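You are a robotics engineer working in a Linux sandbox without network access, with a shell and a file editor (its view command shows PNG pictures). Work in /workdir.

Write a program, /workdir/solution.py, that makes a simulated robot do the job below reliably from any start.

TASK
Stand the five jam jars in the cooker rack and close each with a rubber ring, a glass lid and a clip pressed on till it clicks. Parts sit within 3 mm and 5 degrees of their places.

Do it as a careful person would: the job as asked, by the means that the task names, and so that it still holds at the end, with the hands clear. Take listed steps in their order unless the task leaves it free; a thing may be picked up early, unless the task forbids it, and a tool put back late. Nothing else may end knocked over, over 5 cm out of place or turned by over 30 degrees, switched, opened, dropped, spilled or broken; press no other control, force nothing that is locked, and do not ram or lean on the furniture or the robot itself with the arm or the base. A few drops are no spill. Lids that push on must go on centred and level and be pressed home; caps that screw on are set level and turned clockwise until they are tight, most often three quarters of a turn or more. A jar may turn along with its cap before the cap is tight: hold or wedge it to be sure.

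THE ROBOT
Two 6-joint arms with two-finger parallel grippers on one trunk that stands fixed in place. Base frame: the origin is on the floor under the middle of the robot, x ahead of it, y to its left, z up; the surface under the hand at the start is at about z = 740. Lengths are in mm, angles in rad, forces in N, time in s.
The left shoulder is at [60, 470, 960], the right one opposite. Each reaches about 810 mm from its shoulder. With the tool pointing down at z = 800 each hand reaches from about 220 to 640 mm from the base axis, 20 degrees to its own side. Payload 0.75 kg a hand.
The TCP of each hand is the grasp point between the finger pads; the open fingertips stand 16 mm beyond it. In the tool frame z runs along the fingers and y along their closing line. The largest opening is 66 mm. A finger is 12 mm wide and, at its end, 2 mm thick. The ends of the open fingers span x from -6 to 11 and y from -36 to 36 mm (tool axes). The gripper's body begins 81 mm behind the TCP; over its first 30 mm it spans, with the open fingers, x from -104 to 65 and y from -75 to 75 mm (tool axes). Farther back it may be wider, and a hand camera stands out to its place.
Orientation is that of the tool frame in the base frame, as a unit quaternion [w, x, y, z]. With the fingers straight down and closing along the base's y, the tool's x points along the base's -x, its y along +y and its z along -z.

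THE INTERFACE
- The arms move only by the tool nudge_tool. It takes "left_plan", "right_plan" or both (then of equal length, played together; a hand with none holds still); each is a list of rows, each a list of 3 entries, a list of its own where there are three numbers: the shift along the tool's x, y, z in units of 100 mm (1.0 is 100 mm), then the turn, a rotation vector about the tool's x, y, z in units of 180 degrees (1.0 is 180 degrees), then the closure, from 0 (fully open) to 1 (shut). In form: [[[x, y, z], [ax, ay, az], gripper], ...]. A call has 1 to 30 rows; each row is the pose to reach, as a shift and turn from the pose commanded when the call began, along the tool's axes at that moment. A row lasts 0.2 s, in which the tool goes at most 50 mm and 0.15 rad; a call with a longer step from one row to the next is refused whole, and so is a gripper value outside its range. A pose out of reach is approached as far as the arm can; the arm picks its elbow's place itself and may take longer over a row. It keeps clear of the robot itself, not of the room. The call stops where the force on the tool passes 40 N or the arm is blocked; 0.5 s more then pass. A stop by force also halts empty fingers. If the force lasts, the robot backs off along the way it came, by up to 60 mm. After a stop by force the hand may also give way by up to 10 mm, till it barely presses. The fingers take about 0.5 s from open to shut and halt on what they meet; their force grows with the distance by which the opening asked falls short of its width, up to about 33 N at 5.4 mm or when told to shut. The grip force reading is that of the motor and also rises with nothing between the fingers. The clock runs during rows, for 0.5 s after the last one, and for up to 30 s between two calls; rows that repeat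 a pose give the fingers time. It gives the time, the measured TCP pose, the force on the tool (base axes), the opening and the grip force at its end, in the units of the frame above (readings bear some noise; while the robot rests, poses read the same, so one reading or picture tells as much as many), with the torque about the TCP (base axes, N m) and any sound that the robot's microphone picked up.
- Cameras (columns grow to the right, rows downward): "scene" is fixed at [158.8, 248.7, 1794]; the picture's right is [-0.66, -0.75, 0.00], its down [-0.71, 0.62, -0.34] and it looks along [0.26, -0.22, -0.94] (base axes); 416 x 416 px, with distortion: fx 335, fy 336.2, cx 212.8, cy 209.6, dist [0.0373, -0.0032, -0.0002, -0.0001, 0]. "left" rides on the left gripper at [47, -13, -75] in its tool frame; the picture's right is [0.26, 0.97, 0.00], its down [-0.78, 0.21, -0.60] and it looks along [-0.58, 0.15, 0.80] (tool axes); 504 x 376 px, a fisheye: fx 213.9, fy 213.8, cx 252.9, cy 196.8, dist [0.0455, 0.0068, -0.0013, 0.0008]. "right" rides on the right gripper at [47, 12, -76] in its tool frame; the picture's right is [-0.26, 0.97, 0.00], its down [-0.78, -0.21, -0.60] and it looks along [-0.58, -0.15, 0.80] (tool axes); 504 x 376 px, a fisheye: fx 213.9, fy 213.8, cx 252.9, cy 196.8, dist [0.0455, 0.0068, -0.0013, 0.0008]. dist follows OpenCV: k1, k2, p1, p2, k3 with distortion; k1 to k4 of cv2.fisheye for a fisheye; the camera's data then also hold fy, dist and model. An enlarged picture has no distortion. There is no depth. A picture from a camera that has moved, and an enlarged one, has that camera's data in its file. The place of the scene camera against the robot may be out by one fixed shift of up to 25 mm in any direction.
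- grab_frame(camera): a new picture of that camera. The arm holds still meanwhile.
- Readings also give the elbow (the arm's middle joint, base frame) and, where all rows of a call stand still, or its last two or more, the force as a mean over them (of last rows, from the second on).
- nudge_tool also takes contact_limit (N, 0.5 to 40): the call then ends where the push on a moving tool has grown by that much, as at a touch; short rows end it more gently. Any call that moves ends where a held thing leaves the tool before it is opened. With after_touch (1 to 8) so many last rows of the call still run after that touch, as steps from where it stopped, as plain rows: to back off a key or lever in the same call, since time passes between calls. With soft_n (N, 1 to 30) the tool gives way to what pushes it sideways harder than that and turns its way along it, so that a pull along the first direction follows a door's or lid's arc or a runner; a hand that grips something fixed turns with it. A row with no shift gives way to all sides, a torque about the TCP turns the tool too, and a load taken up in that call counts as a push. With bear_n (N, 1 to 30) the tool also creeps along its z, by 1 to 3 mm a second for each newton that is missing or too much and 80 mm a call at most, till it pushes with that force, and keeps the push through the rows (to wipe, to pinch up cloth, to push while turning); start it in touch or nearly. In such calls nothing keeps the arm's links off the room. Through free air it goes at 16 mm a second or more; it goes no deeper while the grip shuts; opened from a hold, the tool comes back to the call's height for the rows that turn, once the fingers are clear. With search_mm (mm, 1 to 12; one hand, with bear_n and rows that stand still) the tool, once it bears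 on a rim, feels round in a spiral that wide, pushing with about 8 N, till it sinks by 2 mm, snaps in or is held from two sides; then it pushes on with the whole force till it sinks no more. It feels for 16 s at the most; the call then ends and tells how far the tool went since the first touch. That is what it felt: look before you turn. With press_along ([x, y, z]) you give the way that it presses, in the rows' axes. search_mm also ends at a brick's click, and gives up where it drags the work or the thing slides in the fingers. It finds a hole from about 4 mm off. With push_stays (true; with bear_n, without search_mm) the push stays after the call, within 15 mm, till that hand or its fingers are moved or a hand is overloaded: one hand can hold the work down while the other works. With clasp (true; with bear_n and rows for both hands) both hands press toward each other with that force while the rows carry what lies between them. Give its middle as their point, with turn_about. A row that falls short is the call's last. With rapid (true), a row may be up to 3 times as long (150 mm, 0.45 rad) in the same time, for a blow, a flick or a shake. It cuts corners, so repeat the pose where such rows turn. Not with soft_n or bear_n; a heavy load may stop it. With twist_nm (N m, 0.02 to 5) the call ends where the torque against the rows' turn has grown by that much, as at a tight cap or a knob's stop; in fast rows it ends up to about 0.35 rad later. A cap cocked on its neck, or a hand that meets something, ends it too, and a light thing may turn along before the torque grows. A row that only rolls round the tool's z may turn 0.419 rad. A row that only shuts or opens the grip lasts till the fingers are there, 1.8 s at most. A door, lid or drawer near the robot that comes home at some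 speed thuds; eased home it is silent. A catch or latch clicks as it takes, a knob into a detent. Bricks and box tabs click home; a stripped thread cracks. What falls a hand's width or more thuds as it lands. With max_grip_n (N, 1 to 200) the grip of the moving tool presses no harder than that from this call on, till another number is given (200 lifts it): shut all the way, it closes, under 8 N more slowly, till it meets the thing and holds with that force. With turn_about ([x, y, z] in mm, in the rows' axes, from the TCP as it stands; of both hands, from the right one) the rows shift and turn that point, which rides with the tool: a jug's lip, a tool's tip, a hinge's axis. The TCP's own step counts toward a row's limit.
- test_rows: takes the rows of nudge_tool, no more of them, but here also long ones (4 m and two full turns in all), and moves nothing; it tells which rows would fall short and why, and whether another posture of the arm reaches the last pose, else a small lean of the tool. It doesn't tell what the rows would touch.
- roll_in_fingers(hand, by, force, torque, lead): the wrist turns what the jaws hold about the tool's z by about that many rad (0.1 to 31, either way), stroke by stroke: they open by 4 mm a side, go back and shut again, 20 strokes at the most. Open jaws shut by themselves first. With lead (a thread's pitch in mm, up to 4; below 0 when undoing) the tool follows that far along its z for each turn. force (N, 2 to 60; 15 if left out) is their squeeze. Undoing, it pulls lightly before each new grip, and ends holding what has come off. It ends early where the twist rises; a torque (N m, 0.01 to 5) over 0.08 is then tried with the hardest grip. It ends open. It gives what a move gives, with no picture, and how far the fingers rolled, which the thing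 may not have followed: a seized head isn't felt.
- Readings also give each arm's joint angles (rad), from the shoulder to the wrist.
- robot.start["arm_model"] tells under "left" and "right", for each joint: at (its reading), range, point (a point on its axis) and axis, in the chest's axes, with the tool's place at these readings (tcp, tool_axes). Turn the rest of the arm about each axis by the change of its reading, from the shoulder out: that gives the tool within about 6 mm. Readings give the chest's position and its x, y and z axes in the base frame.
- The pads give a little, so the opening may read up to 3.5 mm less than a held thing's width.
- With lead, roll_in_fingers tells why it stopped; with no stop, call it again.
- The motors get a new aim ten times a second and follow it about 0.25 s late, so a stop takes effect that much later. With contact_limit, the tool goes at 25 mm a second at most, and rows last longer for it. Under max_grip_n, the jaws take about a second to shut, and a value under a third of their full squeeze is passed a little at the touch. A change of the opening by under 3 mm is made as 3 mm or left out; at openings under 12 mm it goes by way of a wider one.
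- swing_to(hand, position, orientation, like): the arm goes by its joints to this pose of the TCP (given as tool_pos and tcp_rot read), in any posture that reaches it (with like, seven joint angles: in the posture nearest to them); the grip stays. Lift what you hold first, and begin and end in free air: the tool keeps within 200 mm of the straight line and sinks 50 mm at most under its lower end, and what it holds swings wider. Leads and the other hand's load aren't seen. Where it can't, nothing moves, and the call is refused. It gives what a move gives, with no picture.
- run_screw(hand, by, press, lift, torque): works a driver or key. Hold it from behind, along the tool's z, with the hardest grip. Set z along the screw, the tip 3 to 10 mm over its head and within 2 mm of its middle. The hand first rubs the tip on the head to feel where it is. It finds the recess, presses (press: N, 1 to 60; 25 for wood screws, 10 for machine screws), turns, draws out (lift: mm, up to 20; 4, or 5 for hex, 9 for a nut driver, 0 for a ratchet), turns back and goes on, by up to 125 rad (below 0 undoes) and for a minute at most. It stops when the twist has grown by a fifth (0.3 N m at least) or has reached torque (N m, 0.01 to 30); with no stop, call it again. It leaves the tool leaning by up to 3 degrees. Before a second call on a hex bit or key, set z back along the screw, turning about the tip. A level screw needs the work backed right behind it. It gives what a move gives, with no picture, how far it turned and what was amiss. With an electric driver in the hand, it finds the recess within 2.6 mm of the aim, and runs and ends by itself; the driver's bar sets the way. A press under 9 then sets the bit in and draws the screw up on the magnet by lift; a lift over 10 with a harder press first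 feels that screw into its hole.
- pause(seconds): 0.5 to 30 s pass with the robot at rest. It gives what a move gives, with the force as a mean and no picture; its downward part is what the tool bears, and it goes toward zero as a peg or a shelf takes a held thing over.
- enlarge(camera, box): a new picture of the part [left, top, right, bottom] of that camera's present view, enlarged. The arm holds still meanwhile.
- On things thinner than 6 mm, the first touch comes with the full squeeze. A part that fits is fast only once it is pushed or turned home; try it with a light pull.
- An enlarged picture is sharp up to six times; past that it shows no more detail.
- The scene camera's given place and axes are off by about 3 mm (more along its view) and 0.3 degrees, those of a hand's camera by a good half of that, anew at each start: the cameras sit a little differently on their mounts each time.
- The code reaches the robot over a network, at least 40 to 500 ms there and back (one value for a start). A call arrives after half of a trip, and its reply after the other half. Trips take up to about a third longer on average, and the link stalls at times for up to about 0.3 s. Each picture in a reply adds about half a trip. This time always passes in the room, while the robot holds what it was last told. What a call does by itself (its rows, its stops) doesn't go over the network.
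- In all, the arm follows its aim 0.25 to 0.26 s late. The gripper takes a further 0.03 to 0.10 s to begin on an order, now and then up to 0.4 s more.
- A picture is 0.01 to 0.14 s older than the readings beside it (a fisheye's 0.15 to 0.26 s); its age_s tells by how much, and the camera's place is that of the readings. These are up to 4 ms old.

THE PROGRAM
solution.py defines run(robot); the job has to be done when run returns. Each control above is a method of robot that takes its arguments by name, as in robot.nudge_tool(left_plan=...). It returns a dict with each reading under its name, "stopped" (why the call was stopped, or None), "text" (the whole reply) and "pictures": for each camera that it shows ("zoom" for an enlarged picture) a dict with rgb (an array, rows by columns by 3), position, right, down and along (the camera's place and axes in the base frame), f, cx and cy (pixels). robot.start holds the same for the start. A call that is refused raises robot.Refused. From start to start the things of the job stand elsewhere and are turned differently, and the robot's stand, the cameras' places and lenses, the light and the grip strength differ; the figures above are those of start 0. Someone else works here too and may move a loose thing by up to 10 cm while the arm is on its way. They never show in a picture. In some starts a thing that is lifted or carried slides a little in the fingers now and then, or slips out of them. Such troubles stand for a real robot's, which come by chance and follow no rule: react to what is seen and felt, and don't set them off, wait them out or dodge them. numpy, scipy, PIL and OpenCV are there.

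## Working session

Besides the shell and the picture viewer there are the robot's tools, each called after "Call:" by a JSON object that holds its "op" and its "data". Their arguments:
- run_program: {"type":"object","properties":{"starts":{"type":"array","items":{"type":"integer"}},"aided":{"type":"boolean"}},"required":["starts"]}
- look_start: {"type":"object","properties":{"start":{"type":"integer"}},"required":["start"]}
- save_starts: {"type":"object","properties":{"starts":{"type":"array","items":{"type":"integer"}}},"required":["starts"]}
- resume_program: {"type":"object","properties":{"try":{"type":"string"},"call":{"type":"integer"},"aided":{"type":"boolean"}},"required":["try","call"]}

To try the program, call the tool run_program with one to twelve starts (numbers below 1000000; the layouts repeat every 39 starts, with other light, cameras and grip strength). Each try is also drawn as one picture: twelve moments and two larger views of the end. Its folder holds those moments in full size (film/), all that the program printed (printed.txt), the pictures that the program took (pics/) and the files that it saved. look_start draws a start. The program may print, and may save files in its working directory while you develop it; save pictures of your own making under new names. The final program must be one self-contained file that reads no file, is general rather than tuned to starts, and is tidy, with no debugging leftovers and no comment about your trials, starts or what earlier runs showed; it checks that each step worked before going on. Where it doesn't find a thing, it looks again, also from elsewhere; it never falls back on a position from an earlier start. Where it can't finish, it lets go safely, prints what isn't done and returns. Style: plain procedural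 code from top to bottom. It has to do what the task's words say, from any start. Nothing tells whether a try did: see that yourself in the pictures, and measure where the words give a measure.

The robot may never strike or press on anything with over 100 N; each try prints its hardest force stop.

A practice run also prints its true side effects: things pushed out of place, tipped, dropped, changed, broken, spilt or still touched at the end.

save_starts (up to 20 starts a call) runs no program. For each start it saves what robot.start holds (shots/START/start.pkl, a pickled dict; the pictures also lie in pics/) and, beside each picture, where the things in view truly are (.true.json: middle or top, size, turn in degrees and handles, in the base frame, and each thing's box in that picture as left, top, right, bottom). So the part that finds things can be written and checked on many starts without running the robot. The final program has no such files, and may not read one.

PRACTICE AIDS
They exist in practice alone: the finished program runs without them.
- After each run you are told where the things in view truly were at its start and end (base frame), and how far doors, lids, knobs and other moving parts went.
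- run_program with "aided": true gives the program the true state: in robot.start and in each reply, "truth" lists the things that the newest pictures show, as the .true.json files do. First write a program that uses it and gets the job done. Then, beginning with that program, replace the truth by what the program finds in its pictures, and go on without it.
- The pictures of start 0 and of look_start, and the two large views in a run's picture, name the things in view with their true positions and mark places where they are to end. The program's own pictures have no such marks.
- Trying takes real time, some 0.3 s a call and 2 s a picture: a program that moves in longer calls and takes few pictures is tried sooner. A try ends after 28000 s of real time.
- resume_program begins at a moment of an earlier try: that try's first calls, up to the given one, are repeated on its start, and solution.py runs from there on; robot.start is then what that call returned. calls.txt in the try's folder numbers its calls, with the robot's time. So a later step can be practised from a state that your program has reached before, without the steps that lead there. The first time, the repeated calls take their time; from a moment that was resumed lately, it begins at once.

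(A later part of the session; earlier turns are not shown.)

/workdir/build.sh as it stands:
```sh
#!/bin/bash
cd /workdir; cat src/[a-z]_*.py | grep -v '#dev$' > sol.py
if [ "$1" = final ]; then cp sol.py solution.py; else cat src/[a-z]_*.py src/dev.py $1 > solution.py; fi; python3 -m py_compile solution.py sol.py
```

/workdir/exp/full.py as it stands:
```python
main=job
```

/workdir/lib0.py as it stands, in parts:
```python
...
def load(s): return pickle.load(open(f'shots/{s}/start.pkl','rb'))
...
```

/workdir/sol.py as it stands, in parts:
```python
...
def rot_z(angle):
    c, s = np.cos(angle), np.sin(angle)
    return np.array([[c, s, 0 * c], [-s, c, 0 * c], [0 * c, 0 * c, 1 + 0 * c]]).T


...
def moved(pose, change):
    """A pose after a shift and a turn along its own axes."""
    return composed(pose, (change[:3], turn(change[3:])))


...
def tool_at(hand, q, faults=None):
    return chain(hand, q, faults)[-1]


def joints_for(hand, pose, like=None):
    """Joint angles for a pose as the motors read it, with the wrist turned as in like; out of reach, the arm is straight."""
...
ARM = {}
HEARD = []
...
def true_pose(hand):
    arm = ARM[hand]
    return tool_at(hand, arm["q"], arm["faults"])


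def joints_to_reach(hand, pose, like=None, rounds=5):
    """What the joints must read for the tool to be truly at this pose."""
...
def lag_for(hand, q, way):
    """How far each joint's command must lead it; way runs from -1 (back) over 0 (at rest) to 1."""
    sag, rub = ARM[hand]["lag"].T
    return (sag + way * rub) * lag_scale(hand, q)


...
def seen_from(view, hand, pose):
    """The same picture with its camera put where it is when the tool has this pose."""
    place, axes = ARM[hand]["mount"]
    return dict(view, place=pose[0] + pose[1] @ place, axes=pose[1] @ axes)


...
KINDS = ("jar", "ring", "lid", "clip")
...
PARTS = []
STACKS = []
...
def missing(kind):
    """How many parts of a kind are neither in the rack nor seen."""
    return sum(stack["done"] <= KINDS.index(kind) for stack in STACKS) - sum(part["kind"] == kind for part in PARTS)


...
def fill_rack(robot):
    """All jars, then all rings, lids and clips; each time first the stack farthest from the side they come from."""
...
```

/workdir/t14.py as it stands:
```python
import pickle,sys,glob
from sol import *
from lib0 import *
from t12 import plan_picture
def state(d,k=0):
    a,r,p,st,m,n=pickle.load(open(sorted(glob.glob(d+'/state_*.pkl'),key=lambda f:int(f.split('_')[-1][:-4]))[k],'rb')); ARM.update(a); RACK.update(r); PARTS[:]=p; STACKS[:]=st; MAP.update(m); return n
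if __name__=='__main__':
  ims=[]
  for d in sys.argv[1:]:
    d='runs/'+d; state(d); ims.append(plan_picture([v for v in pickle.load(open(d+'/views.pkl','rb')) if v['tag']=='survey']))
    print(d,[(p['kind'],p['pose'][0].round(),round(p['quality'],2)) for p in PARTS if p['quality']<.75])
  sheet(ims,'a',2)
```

Call:
{"op": "run_program", "data": {"starts": [0,1,2,3,4,5,6,7]}}

```text
start 0: the program ran to its end; ended at 170 s after 144 calls; force stops 0; side effects: none; picture: runs/025_start0/film.png
truly, at the start (base frame, mm): cooker rack middle [490.0, -32.0, 761.0], turned -98.0 degrees; jam jar middle [759.0, 385.0, 773.0], turned 24.0 degrees; rubber ring middle [592.0, -232.0, 761.0], turned -72.0 degrees; glass lid middle [424.0, -220.0, 745.0], turned -96.0 degrees; jam jar middle [630.0, 169.0, 773.0], turned 22.0 degrees; rubber ring middle [590.0, -315.0, 761.0], turned -127.0 degrees; glass lid middle [335.0, -422.0, 745.0], turned 117.0 degrees; jam jar middle [666.0, 344.0, 773.0], turned -50.0 degrees; rubber ring middle [586.0, -403.0, 761.0], turned -87.0 degrees; glass lid middle [685.0, -357.0, 745.0], turned -168.0 degrees; jam jar middle [454.0, 409.0, 773.0], turned -92.0 degrees; rubber ring middle [512.0, -274.0, 761.0], turned -52.0 degrees; glass lid middle [328.0, -246.0, 745.0], turned -140.0 degrees; jam jar middle [439.0, 215.0, 773.0], turned -105.0 degrees; rubber ring middle [509.0, -356.0, 761.0], turned -107.0 degrees; glass lid middle [378.0, -335.0, 745.0], turned -93.0 degrees
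truly, at the end (base frame, mm): cooker rack middle [490.0, -32.0, 761.0], turned -98.0 degrees; jam jar middle [759.0, 385.0, 773.0], turned 24.0 degrees; rubber ring middle [592.0, -232.0, 761.0], turned -72.0 degrees; glass lid middle [424.0, -220.0, 745.0], turned -96.0 degrees; jam jar middle [630.0, 169.0, 773.0], turned 22.0 degrees; rubber ring middle [590.0, -315.0, 761.0], turned -127.0 degrees; glass lid middle [335.0, -422.0, 745.0], turned 117.0 degrees; jam jar middle [666.0, 344.0, 773.0], turned -50.0 degrees; rubber ring middle [586.0, -403.0, 761.0], turned -87.0 degrees; glass lid middle [685.0, -357.0, 745.0], turned -168.0 degrees; jam jar middle [454.0, 409.0, 773.0], turned -92.0 degrees; rubber ring middle [512.0, -274.0, 761.0], turned -52.0 degrees; glass lid middle [328.0, -246.0, 745.0], turned -140.0 degrees; jam jar middle [439.0, 215.0, 773.0], turned -105.0 degrees; rubber ring middle [509.0, -356.0, 761.0], turned -107.0 degrees; glass lid middle [378.0, -335.0, 745.0], turned -93.0 degrees
EXC

start 1: the program ran to its end; ended at 165 s after 139 calls; force stops 0; side effects: none; picture: runs/025_start1/film.png
truly, at the start (base frame, mm): cooker rack middle [514.0, -61.0, 761.0], turned 180.0 degrees; jam jar middle [466.0, 303.0, 773.0], turned 131.0 degrees; rubber ring middle [587.0, -242.0, 761.0], turned -66.0 degrees; glass lid middle [377.0, -224.0, 745.0], turned -100.0 degrees; jam jar middle [553.0, 202.0, 773.0], turned -1.0 degrees; rubber ring middle [593.0, -324.0, 761.0], turned -121.0 degrees; glass lid middle [428.0, -300.0, 745.0], turned -90.0 degrees; jam jar middle [538.0, 426.0, 773.0], turned 166.0 degrees; rubber ring middle [599.0, -413.0, 761.0], turned -81.0 degrees; glass lid middle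 [400.0, -421.0, 745.0], turned -74.0 degrees; jam jar middle [324.0, 123.0, 773.0], turned 61.0 degrees; rubber ring middle [512.0, -292.0, 761.0], turned -46.0 degrees; glass lid middle [271.0, -198.0, 745.0], turned 56.0 degrees; jam jar middle [368.0, 249.0, 773.0], turned 90.0 degrees; rubber ring middle [517.0, -374.0, 761.0], turned -101.0 degrees; glass lid middle [311.0, -433.0, 745.0], turned -8.0 degrees
truly, at the end (base frame, mm): cooker rack middle [514.0, -61.0, 761.0], turned 180.0 degrees; jam jar middle [466.0, 303.0, 773.0], turned 131.0 degrees; rubber ring middle [587.0, -242.0, 761.0], turned -66.0 degrees; glass lid middle [377.0, -224.0, 745.0], turned -100.0 degrees; jam jar middle [553.0, 202.0, 773.0], turned -1.0 degrees; rubber ring middle [593.0, -324.0, 761.0], turned -121.0 degrees; glass lid middle [428.0, -300.0, 745.0], turned -90.0 degrees; jam jar middle [538.0, 426.0, 773.0], turned 166.0 degrees; rubber ring middle [599.0, -413.0, 761.0], turned -81.0 degrees; glass lid middle [400.0, -421.0, 745.0], turned -74.0 degrees; jam jar middle [324.0, 123.0, 773.0], turned 61.0 degrees; rubber ring middle [512.0, -292.0, 761.0], turned -46.0 degrees; glass lid middle [271.0, -198.0, 745.0], turned 56.0 degrees; jam jar middle [368.0, 249.0, 773.0], turned 90.0 degrees; rubber ring middle [517.0, -374.0, 761.0], turned -101.0 degrees; glass lid middle [311.0, -433.0, 745.0], turned -8.0 degrees
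EXC

start 2: the program ran to its end; ended at 176 s after 144 calls; force stops 0; side effects: none; picture: runs/025_start2/film.png
truly, at the start (base frame, mm): cooker rack middle [516.0, 38.0, 761.0], turned -94.0 degrees; jam jar middle [330.0, 211.0, 773.0], turned 106.0 degrees; rubber ring middle [571.0, -211.0, 761.0], turned -71.0 degrees; glass lid middle [305.0, 40.0, 745.0], turned 139.0 degrees; jam jar middle [462.0, 489.0, 773.0], turned -172.0 degrees; rubber ring middle [571.0, -293.0, 761.0], turned -126.0 degrees; glass lid middle [388.0, -186.0, 745.0], turned 83.0 degrees; jam jar middle [560.0, 451.0, 773.0], turned 30.0 degrees; rubber ring middle [569.0, -382.0, 761.0], turned -86.0 degrees; glass lid middle [310.0, -388.0, 745.0], turned 131.0 degrees; jam jar middle [420.0, 290.0, 773.0], turned 50.0 degrees; rubber ring middle [493.0, -254.0, 761.0], turned -51.0 degrees; glass lid middle [301.0, -131.0, 745.0], turned 46.0 degrees; jam jar middle [571.0, 280.0, 773.0], turned -44.0 degrees; rubber ring middle [491.0, -337.0, 761.0], turned -106.0 degrees; glass lid middle [322.0, -292.0, 745.0], turned 149.0 degrees
truly, at the end (base frame, mm): cooker rack middle [516.0, 38.0, 761.0], turned -94.0 degrees; jam jar middle [330.0, 211.0, 773.0], turned 106.0 degrees; rubber ring middle [571.0, -211.0, 761.0], turned -71.0 degrees; glass lid middle [305.0, 40.0, 745.0], turned 139.0 degrees; jam jar middle [462.0, 489.0, 773.0], turned -172.0 degrees; rubber ring middle [571.0, -293.0, 761.0], turned -126.0 degrees; glass lid middle [388.0, -186.0, 745.0], turned 83.0 degrees; jam jar middle [560.0, 451.0, 773.0], turned 30.0 degrees; rubber ring middle [569.0, -382.0, 761.0], turned -86.0 degrees; glass lid middle [310.0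, -388.0, 745.0], turned 131.0 degrees; jam jar middle [420.0, 290.0, 773.0], turned 50.0 degrees; rubber ring middle [493.0, -254.0, 761.0], turned -51.0 degrees; glass lid middle [301.0, -131.0, 745.0], turned 46.0 degrees; jam jar middle [571.0, 280.0, 773.0], turned -44.0 degrees; rubber ring middle [491.0, -337.0, 761.0], turned -106.0 degrees; glass lid middle [322.0, -292.0, 745.0], turned 149.0 degrees
EXC

start 3: the program ran to its end; ended at 171 s after 138 calls; force stops 0; side effects: none; picture: runs/025_start3/film.png
truly, at the start (base frame, mm): cooker rack middle [556.0, 98.0, 761.0], turned -106.0 degrees; jam jar middle [786.0, 409.0, 773.0], turned -129.0 degrees; rubber ring middle [643.0, -162.0, 761.0], turned -70.0 degrees; glass lid middle [463.0, -112.0, 745.0], turned -94.0 degrees; jam jar middle [626.0, 313.0, 773.0], turned -119.0 degrees; rubber ring middle [644.0, -244.0, 761.0], turned -125.0 degrees; glass lid middle [445.0, -210.0, 745.0], turned -86.0 degrees; jam jar middle [518.0, 352.0, 773.0], turned -72.0 degrees; rubber ring middle [644.0, -333.0, 761.0], turned -85.0 degrees; glass lid middle [381.0, -349.0, 745.0], turned -156.0 degrees; jam jar middle [655.0, 420.0, 773.0], turned 164.0 degrees; rubber ring middle [565.0, -207.0, 761.0], turned -50.0 degrees; glass lid middle [361.0, 1.0, 745.0], turned -152.0 degrees; jam jar middle [325.0, 260.0, 773.0], turned 141.0 degrees; rubber ring middle [565.0, -289.0, 761.0], turned -105.0 degrees; glass lid middle [364.0, -161.0, 745.0], turned 100.0 degrees
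truly, at the end (base frame, mm): cooker rack middle [556.0, 98.0, 761.0], turned -106.0 degrees; jam jar middle [786.0, 409.0, 773.0], turned -129.0 degrees; rubber ring middle [643.0, -162.0, 761.0], turned -70.0 degrees; glass lid middle [463.0, -112.0, 745.0], turned -94.0 degrees; jam jar middle [626.0, 313.0, 773.0], turned -119.0 degrees; rubber ring middle [644.0, -244.0, 761.0], turned -125.0 degrees; glass lid middle [445.0, -210.0, 745.0], turned -86.0 degrees; jam jar middle [518.0, 352.0, 773.0], turned -72.0 degrees; rubber ring middle [644.0, -333.0, 761.0], turned -85.0 degrees; glass lid middle [381.0, -349.0, 745.0], turned -156.0 degrees; jam jar middle [655.0, 420.0, 773.0], turned 164.0 degrees; rubber ring middle [565.0, -207.0, 761.0], turned -50.0 degrees; glass lid middle [361.0, 1.0, 745.0], turned -152.0 degrees; jam jar middle [325.0, 260.0, 773.0], turned 141.0 degrees; rubber ring middle [565.0, -289.0, 761.0], turned -105.0 degrees; glass lid middle [364.0, -161.0, 745.0], turned 100.0 degrees
EXC

start 4: the program ran to its end; ended at 165 s after 142 calls; force stops 0; side effects: none; picture: runs/025_start4/film.png
truly, at the start (base frame, mm): cooker rack middle [421.0, -34.0, 761.0], turned -91.0 degrees; jam jar middle [532.0, 322.0, 773.0], turned -83.0 degrees; rubber ring middle [547.0, -236.0, 761.0], turned -78.0 degrees; glass lid middle [337.0, -213.0, 745.0], turned -17.0 degrees; jam jar middle [377.0, 153.0, 773.0], turned 150.0 degrees; rubber ring middle [535.0, -318.0, 761.0], turned -133.0 degrees; glass lid middle [340.0, -374.0, 745.0], turned 145.0 degrees; jam jar middle [707.0, 208.0, 773.0], turned -93.0 degrees; rubber ring middle [522.0, -405.0, 761.0], turned -93.0 degrees; glass lid middle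 [244.0, -325.0, 745.0], turned 100.0 degrees; jam jar middle [446.0, 311.0, 773.0], turned 64.0 degrees; rubber ring middle [463.0, -269.0, 761.0], turned -58.0 degrees; glass lid middle [231.0, -50.0, 745.0], turned -28.0 degrees; jam jar middle [648.0, 327.0, 773.0], turned -87.0 degrees; rubber ring middle [450.0, -350.0, 761.0], turned -113.0 degrees; glass lid middle [254.0, -176.0, 745.0], turned -9.0 degrees
truly, at the end (base frame, mm): cooker rack middle [421.0, -34.0, 761.0], turned -91.0 degrees; jam jar middle [532.0, 322.0, 773.0], turned -83.0 degrees; rubber ring middle [547.0, -236.0, 761.0], turned -78.0 degrees; glass lid middle [337.0, -213.0, 745.0], turned -17.0 degrees; jam jar middle [377.0, 153.0, 773.0], turned 150.0 degrees; rubber ring middle [535.0, -318.0, 761.0], turned -133.0 degrees; glass lid middle [340.0, -374.0, 745.0], turned 145.0 degrees; jam jar middle [707.0, 208.0, 773.0], turned -93.0 degrees; rubber ring middle [522.0, -405.0, 761.0], turned -93.0 degrees; glass lid middle [244.0, -325.0, 745.0], turned 100.0 degrees; jam jar middle [446.0, 311.0, 773.0], turned 64.0 degrees; rubber ring middle [463.0, -269.0, 761.0], turned -58.0 degrees; glass lid middle [231.0, -50.0, 745.0], turned -28.0 degrees; jam jar middle [648.0, 327.0, 773.0], turned -87.0 degrees; rubber ring middle [450.0, -350.0, 761.0], turned -113.0 degrees; glass lid middle [254.0, -176.0, 745.0], turned -9.0 degrees
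EXC

start 5: the program ran to its end; ended at 209 s after 138 calls; force stops 0; side effects: none; picture: runs/025_start5/film.png
truly, at the start (base frame, mm): cooker rack middle [492.0, -67.0, 761.0], turned -94.0 degrees; jam jar middle [526.0, 173.0, 773.0], turned 116.0 degrees; rubber ring middle [594.0, -294.0, 761.0], turned -70.0 degrees; glass lid middle [428.0, -264.0, 745.0], turned -90.0 degrees; jam jar middle [698.0, 369.0, 773.0], turned -19.0 degrees; rubber ring middle [594.0, -376.0, 761.0], turned -125.0 degrees; glass lid middle [306.0, -128.0, 745.0], turned 84.0 degrees; jam jar middle [689.0, 157.0, 773.0], turned 17.0 degrees; rubber ring middle [593.0, -465.0, 761.0], turned -85.0 degrees; glass lid middle [412.0, -453.0, 745.0], turned 58.0 degrees; jam jar middle [386.0, 336.0, 773.0], turned 22.0 degrees; rubber ring middle [516.0, -338.0, 761.0], turned -50.0 degrees; glass lid middle [323.0, -273.0, 745.0], turned -101.0 degrees; jam jar middle [560.0, 296.0, 773.0], turned 77.0 degrees; rubber ring middle [514.0, -420.0, 761.0], turned -105.0 degrees; glass lid middle [407.0, -363.0, 745.0], turned -74.0 degrees
truly, at the end (base frame, mm): cooker rack middle [492.0, -67.0, 761.0], turned -94.0 degrees; jam jar middle [526.0, 173.0, 773.0], turned 116.0 degrees; rubber ring middle [594.0, -294.0, 761.0], turned -70.0 degrees; glass lid middle [428.0, -264.0, 745.0], turned -90.0 degrees; jam jar middle [698.0, 369.0, 773.0], turned -19.0 degrees; rubber ring middle [594.0, -376.0, 761.0], turned -125.0 degrees; glass lid middle [306.0, -128.0, 745.0], turned 84.0 degrees; jam jar middle [689.0, 157.0, 773.0], turned 17.0 degrees; rubber ring middle [593.0, -465.0, 761.0], turned -85.0 degrees; glass lid middle [412.0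, -453.0, 745.0], turned 58.0 degrees; jam jar middle [386.0, 336.0, 773.0], turned 22.0 degrees; rubber ring middle [516.0, -338.0, 761.0], turned -50.0 degrees; glass lid middle [323.0, -273.0, 745.0], turned -101.0 degrees; jam jar middle [560.0, 296.0, 773.0], turned 77.0 degrees; rubber ring middle [514.0, -420.0, 761.0], turned -105.0 degrees; glass lid middle [407.0, -363.0, 745.0], turned -74.0 degrees
EXC

start 6: the program ran to its end; ended at 192 s after 144 calls; force stops 0; side effects: none; picture: runs/025_start6/film.png
truly, at the start (base frame, mm): cooker rack middle [467.0, 19.0, 761.0], turned -89.0 degrees; jam jar middle [480.0, 485.0, 773.0], turned -49.0 degrees; rubber ring middle [605.0, -162.0, 761.0], turned -68.0 degrees; glass lid middle [317.0, -168.0, 745.0], turned -137.0 degrees; jam jar middle [751.0, 328.0, 773.0], turned 145.0 degrees; rubber ring middle [609.0, -244.0, 761.0], turned -123.0 degrees; glass lid middle [430.0, -230.0, 745.0], turned -112.0 degrees; jam jar middle [555.0, 235.0, 773.0], turned 65.0 degrees; rubber ring middle [612.0, -333.0, 761.0], turned -83.0 degrees; glass lid middle [390.0, -327.0, 745.0], turned -131.0 degrees; jam jar middle [322.0, 236.0, 773.0], turned 9.0 degrees; rubber ring middle [528.0, -210.0, 761.0], turned -48.0 degrees; glass lid middle [310.0, -1.0, 745.0], turned 179.0 degrees; jam jar middle [444.0, 232.0, 773.0], turned 167.0 degrees; rubber ring middle [531.0, -292.0, 761.0], turned -103.0 degrees; glass lid middle [288.0, -338.0, 745.0], turned -141.0 degrees
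truly, at the end (base frame, mm): cooker rack middle [467.0, 19.0, 761.0], turned -89.0 degrees; jam jar middle [480.0, 485.0, 773.0], turned -49.0 degrees; rubber ring middle [605.0, -162.0, 761.0], turned -68.0 degrees; glass lid middle [317.0, -168.0, 745.0], turned -137.0 degrees; jam jar middle [751.0, 328.0, 773.0], turned 145.0 degrees; rubber ring middle [609.0, -244.0, 761.0], turned -123.0 degrees; glass lid middle [430.0, -230.0, 745.0], turned -112.0 degrees; jam jar middle [555.0, 235.0, 773.0], turned 65.0 degrees; rubber ring middle [612.0, -333.0, 761.0], turned -83.0 degrees; glass lid middle [390.0, -327.0, 745.0], turned -131.0 degrees; jam jar middle [322.0, 236.0, 773.0], turned 9.0 degrees; rubber ring middle [528.0, -210.0, 761.0], turned -48.0 degrees; glass lid middle [310.0, -1.0, 745.0], turned 179.0 degrees; jam jar middle [444.0, 232.0, 773.0], turned 167.0 degrees; rubber ring middle [531.0, -292.0, 761.0], turned -103.0 degrees; glass lid middle [288.0, -338.0, 745.0], turned -141.0 degrees
EXC

start 7: the program ran to its end; ended at 172 s after 141 calls; force stops 0; side effects: none; picture: runs/025_start7/film.png
truly, at the start (base frame, mm): cooker rack middle [484.0, 69.0, 761.0], turned -91.0 degrees; jam jar middle [487.0, 504.0, 773.0], turned -136.0 degrees; rubber ring middle [590.0, -125.0, 761.0], turned -71.0 degrees; glass lid middle [352.0, -337.0, 745.0], turned 89.0 degrees; jam jar middle [579.0, 509.0, 773.0], turned -7.0 degrees; rubber ring middle [590.0, -207.0, 761.0], turned -126.0 degrees; glass lid middle [407.0, -181.0, 745.0], turned 5.0 degrees; jam jar middle [519.0, 273.0, 773.0], turned -53.0 degrees; rubber ring middle [589.0, -296.0, 761.0], turned -86.0 degrees; glass lid middle [428.0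, -286.0, 745.0], turned -90.0 degrees; jam jar middle [379.0, 371.0, 773.0], turned 74.0 degrees; rubber ring middle [512.0, -168.0, 761.0], turned -51.0 degrees; glass lid middle [319.0, -111.0, 745.0], turned 104.0 degrees; jam jar middle [786.0, 411.0, 773.0], turned -175.0 degrees; rubber ring middle [510.0, -251.0, 761.0], turned -106.0 degrees; glass lid middle [316.0, -241.0, 745.0], turned -41.0 degrees
truly, at the end (base frame, mm): cooker rack middle [484.0, 69.0, 761.0], turned -91.0 degrees; jam jar middle [487.0, 504.0, 773.0], turned -136.0 degrees; rubber ring middle [590.0, -125.0, 761.0], turned -71.0 degrees; glass lid middle [352.0, -337.0, 745.0], turned 89.0 degrees; jam jar middle [579.0, 509.0, 773.0], turned -7.0 degrees; rubber ring middle [590.0, -207.0, 761.0], turned -126.0 degrees; glass lid middle [407.0, -181.0, 745.0], turned 5.0 degrees; jam jar middle [496.0, 351.0, 773.0], turned -45.0 degrees; rubber ring middle [589.0, -296.0, 761.0], turned -86.0 degrees; glass lid middle [428.0, -286.0, 745.0], turned -90.0 degrees; jam jar middle [379.0, 371.0, 773.0], turned 74.0 degrees; rubber ring middle [512.0, -168.0, 761.0], turned -51.0 degrees; glass lid middle [319.0, -111.0, 745.0], turned 104.0 degrees; jam jar middle [786.0, 411.0, 773.0], turned -175.0 degrees; rubber ring middle [510.0, -251.0, 761.0], turned -106.0 degrees; glass lid middle [316.0, -241.0, 745.0], turned -41.0 degrees
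EXC
```

```bash
cd /workdir; tail -25 runs/025_start0/out.txt; for s in 1 2 3 4 5 6 7; do grep -B3 Error runs/025_start$s/out.txt | tail -4; done
```

```text
    try: main(robot)
         ~~~~^^^^^^^
  File "solution.py", line 1469, in run
    fill_rack(robot)
    ~~~~~~~~~^^^^^^^
  File "solution.py", line 1456, in fill_rack
    work_on(robot, min(unfinished, key=lambda stack: (stack["done"], stack["place"][1] * (-1 if stack["done"] in (1, 2) else 1) - stack["place"][0])))
    ~~~~~~~^^^^^^^^^^^^^^^^^^^^^^^^^^^^^^^^^^^^^^^^^^^^^^^^^^^^^^^^^^^^^^^^^^^^^^^^^^^^^^^^^^^^^^^^^^^^^^^^^^^^^^^^^^^^^^^^^^^^^^^^^^^^^^^^^^^^^^^^^^^
  File "solution.py", line 1444, in work_on
    elif not carry_out(robot, move):
             ~~~~~~~~~^^^^^^^^^^^^^
  File "solution.py", line 1352, in carry_out
    held = take(robot, move)
  File "solution.py", line 1254, in take
    pose = sight(robot, hand, kind, part["pose"])
  File "solution.py", line 1203, in sight
    return locate(view, kind, near)
  File "solution.py", line 806, in locate
    for start in [pose] + [near] * (near[1][2, 2] < 0.999):
                          ~~~~~~~^~~~~~~~~~~~~~~~~~~~~~~~~
TypeError: can't multiply sequence by non-int of type 'numpy.bool'

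[144] kept end
[144] real 240.94 cpu 41.19
[144] DONE [0, 0, 0, 0, 0]
  File "solution.py", line 806, in locate
    for start in [pose] + [near] * (near[1][2, 2] < 0.999):
                          ~~~~~~~^~~~~~~~~~~~~~~~~~~~~~~~~
TypeError: can't multiply sequence by non-int of type 'numpy.bool'
  File "solution.py", line 806, in locate
    for start in [pose] + [near] * (near[1][2, 2] < 0.999):
                          ~~~~~~~^~~~~~~~~~~~~~~~~~~~~~~~~
TypeError: can't multiply sequence by non-int of type 'numpy.bool'
  File "solution.py", line 806, in locate
    for start in [pose] + [near] * (near[1][2, 2] < 0.999):
                          ~~~~~~~^~~~~~~~~~~~~~~~~~~~~~~~~
TypeError: can't multiply sequence by non-int of type 'numpy.bool'
  File "solution.py", line 806, in locate
    for start in [pose] + [near] * (near[1][2, 2] < 0.999):
                          ~~~~~~~^~~~~~~~~~~~~~~~~~~~~~~~~
TypeError: can't multiply sequence by non-int of type 'numpy.bool'
  File "solution.py", line 806, in locate
    for start in [pose] + [near] * (near[1][2, 2] < 0.999):
                          ~~~~~~~^~~~~~~~~~~~~~~~~~~~~~~~~
TypeError: can't multiply sequence by non-int of type 'numpy.bool'
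  File "solution.py", line 806, in locate
    for start in [pose] + [near] * (near[1][2, 2] < 0.999):
                          ~~~~~~~^~~~~~~~~~~~~~~~~~~~~~~~~
TypeError: can't multiply sequence by non-int of type 'numpy.bool'
  File "solution.py", line 806, in locate
    for start in [pose] + [near] * (near[1][2, 2] < 0.999):
                          ~~~~~~~^~~~~~~~~~~~~~~~~~~~~~~~~
TypeError: can't multiply sequence by non-int of type 'numpy.bool'
```

```bash
cd /workdir && sed -i 's/for start in \[pose\] + \[near\] \* (near\[1\]\[2, 2\] < 0.999):/for start in (pose, near) if near[1][2, 2] < 0.999 else (pose,):/' src/c_parts.py && ./build.sh exp/full.py && python3 -m pyflakes sol.py 2>&1 | head; cat > mock.py <<'E'
# kinematic mock: perfect arms, vision replaced by expected poses with optional failures; only to catch crashes in the job's logic
import sys,pickle,glob,random
import sol
from sol import *
from t14 import state
state('runs/'+sys.argv[1]); rng=np.random.default_rng(int(sys.argv[2])); FAIL=float(sys.argv[3])
for st in STACKS: st.update(tab=0.,tries=0)
for p in PARTS:
    if p['kind']=='ring' and p['pose'][1][0,0]==1: p['pose']=(p['pose'][0],rot_z(np.pi))
V=pickle.load(open('runs/'+sys.argv[1]+'/views.pkl','rb'))
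N=[0]; CUR={}
def setpose(hand,pose):
    a=ARM[hand]; q=joints_for(hand,pose,a['q']); q=q-lag_for(hand,q,0); a.update(q=q,read=tool_at(hand,q),sent=pose); N[0]+=1
def send(robot,hand,poses,closures=None):
    for p in poses: ARM[hand]['q']=joints_for(hand,p,ARM[hand]['q'])
    setpose(hand,poses[-1])
    if closures:
        ARM[hand]['closure']=closures[-1]; ARM[hand]['gap']=max(66*(1-closures[-1]),np.mean(CUR['move']['hold']['widths']) if closures[-1]==1 and rng.random()>FAIL else 0)
    if rng.random()<.3: HEARD.append('heard: snap')
    return dict(stopped=None,text='')
def swing(robot,hand,q):
    a=ARM[hand]; a.update(q=q,read=tool_at(hand,q),sent=tool_at(hand,q+lag_for(hand,q,0)),parked=False); N[0]+=2; return True
def follow(robot,hand,goals,step=35,touching=False):
    q=joints_to_reach(hand,goals[-1],ARM[hand]['q']); ARM[hand].update(q=q,read=tool_at(hand,q),sent=tool_at(hand,q+lag_for(hand,q,0))); N[0]+=1; return True
def look(robot,hand,points,margin=8):
    v=dict(V[-1]); v['fingers']=v['fingers'].astype(np.float32); N[0]+=1
    return dict(seen_from(v,hand,true_pose(hand)),hand=hand,q=ARM[hand]['q'])
_fit=fit_outline
def fit_outline(view,outline,pose,spread,thin=False):
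    if rng.random()<.02: _fit(view,outline,pose,spread,thin)
    return moved(pose,rng.normal(0,.15,6)*np.array(spread)),(0.9 if rng.random()>FAIL else .2)
_co=carry_out
def carry_out(robot,move):
    CUR['move']=move; r=_co(robot,move); print(N[0],move['kind'],move['hand'],bool(move['stack']),r,flush=True); return r
LOST=[]
_forget=forget
def forget(part): LOST.append(part); _forget(part)
def note_parts(view,centre):
    for k in KINDS:
        if missing(k)>0 and rng.random()<.3: PARTS.append([p for p in LOST if p['kind']==k and p['pose'][0][2]<770][-1])
sol.has_colour=lambda *a:True
sol.spot=lambda *a:[]
for n in 'send swing follow look fit_outline carry_out forget note_parts'.split(): setattr(sol,n,globals()[n])
fill_rack(None); print([s['done'] for s in STACKS],N)
E
(OMP_NUM_THREADS=1 timeout 500 python3 mock.py 018_start0 1 0 > o1.txt 2>&1 &  OMP_NUM_THREADS=1 timeout 500 python3 mock.py 018_start2 1 0.08 > o2.txt 2>&1; wait); tail -n 45 o1.txt | paste -sd';'; tail -n 70 o2.txt | paste -sd';'
```

```text
python3.13: No module named pyflakes
Traceback (most recent call last):;  File "/workdir/mock.py", line 44, in <module>;    fill_rack(None); print([s['done'] for s in STACKS],N);    ~~~~~~~~~^^^^^^;  File "/workdir/sol.py", line 1437, in fill_rack;    work_on(robot, min(unfinished, key=lambda stack: (stack["done"], stack["place"][1] * (-1 if stack["done"] in (1, 2) else 1) - stack["place"][0])));    ~~~~~~~^^^^^^^^^^^^^^^^^^^^^^^^^^^^^^^^^^^^^^^^^^^^^^^^^^^^^^^^^^^^^^^^^^^^^^^^^^^^^^^^^^^^^^^^^^^^^^^^^^^^^^^^^^^^^^^^^^^^^^^^^^^^^^^^^^^^^^^^^^^;  File "/workdir/sol.py", line 1426, in work_on;    elif not carry_out(robot, move):;             ~~~~~~~~~^^^^^^^^^^^^^;  File "/workdir/mock.py", line 34, in carry_out;    CUR['move']=move; r=_co(robot,move); print(N[0],move['kind'],move['hand'],bool(move['stack']),r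,flush=True); return r;                        ~~~^^^^^^^^^^^^;  File "/workdir/sol.py", line 1339, in carry_out;    held = take(robot, move);  File "/workdir/sol.py", line 1249, in take;    pose = sight(robot, hand, kind, part["pose"]);  File "/workdir/sol.py", line 1198, in sight;    view = look(robot, hand, np.vstack([circle(near[0], 52), circle(near[0] + HEIGHT[kind] * UP, 52)]), 2);  File "/workdir/mock.py", line 26, in look;    v=dict(V[-1]); v['fingers']=v['fingers'].astype(np.float32); N[0]+=1;                                ~^^^^^^^^^^^;KeyError: 'fingers'
Traceback (most recent call last):;  File "/workdir/mock.py", line 44, in <module>;    fill_rack(None); print([s['done'] for s in STACKS],N);    ~~~~~~~~~^^^^^^;  File "/workdir/sol.py", line 1437, in fill_rack;    work_on(robot, min(unfinished, key=lambda stack: (stack["done"], stack["place"][1] * (-1 if stack["done"] in (1, 2) else 1) - stack["place"][0])));    ~~~~~~~^^^^^^^^^^^^^^^^^^^^^^^^^^^^^^^^^^^^^^^^^^^^^^^^^^^^^^^^^^^^^^^^^^^^^^^^^^^^^^^^^^^^^^^^^^^^^^^^^^^^^^^^^^^^^^^^^^^^^^^^^^^^^^^^^^^^^^^^^^^;  File "/workdir/sol.py", line 1426, in work_on;    elif not carry_out(robot, move):;             ~~~~~~~~~^^^^^^^^^^^^^;  File "/workdir/mock.py", line 34, in carry_out;    CUR['move']=move; r=_co(robot,move); print(N[0],move['kind'],move['hand'],bool(move['stack']),r,flush=True); return r;                        ~~~^^^^^^^^^^^^;  File "/workdir/sol.py", line 1339, in carry_out;    held = take(robot, move);  File "/workdir/sol.py", line 1249, in take;    pose = sight(robot, hand, kind, part["pose"]);  File "/workdir/sol.py", line 1198, in sight;    view = look(robot, hand, np.vstack([circle(near[0], 52), circle(near[0] + HEIGHT[kind] * UP, 52)]), 2);  File "/workdir/mock.py", line 26, in look;    v=dict(V[-1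]); v['fingers']=v['fingers'].astype(np.float32); N[0]+=1;                                ~^^^^^^^^^^^;KeyError: 'fingers'
```

```bash
cd /workdir && sed -i "s/v\['fingers'\]=v\['fingers'\].astype(np.float32)/v['fingers']=np.zeros(v['rgb'].shape[:2],np.float32)/" mock.py; (OMP_NUM_THREADS=1 timeout 500 python3 mock.py 018_start0 1 0 > o1.txt 2>&1 &  OMP_NUM_THREADS=1 timeout 500 python3 mock.py 018_start2 1 0.08 > o2.txt 2>&1; wait); tail -n 45 o1.txt | cut -c1-150| paste -sd';'; tail -n 70 o2.txt | cut -c1-150 | paste -sd';'
```

```text
26 jar left True True;55 jar left True True;82 jar left True True;107 jar left True True;134 jar left True True;162 ring right True True;167 ring right True False;193 ring right True True;198 ring right True False;203 ring right True False;208 ring right True False;213 ring right True False;218 ring right True False;223 ring right True False;252 ring right True True;259 ring right True False;264 ring right True False;269 ring right True False;274 ring right True False;279 ring right True False;284 ring right True False;289 ring right True False;315 ring right True True;320 ring right True False;325 ring right True False;351 ring right True True;374 lid right True True;397 lid right True True;420 lid right True True;443 lid right True True;466 lid right True True;503 clip left True True;538 clip left True True;562 clip left False True;591 clip left True True;615 clip left False True;645 clip left True True;671 clip left False True;700 clip left True True;[4, 4, 4, 4, 4] [700]
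26 jar left True True;51 jar left True True;78 jar left True True;103 jar left True True;128 jar left True True;144 ring right True False;181 ring right True True;209 ring left True True;238 ring right True True;264 ring right True True;290 ring right True False;308 ring right True False;334 ring right True True;359 lid left True True;386 lid left True False;412 lid left True True;445 lid right True False;464 lid right True False;499 lid right True True;522 lid right True True;545 lid right True True;560 clip left True False;618 clip left True True;650 clip left True True;676 clip left False True;709 clip left True True;735 clip left False True;764 clip left True True;790 clip left False True;821 clip left True True;[4, 4, 4, 4, 4] [821]
```

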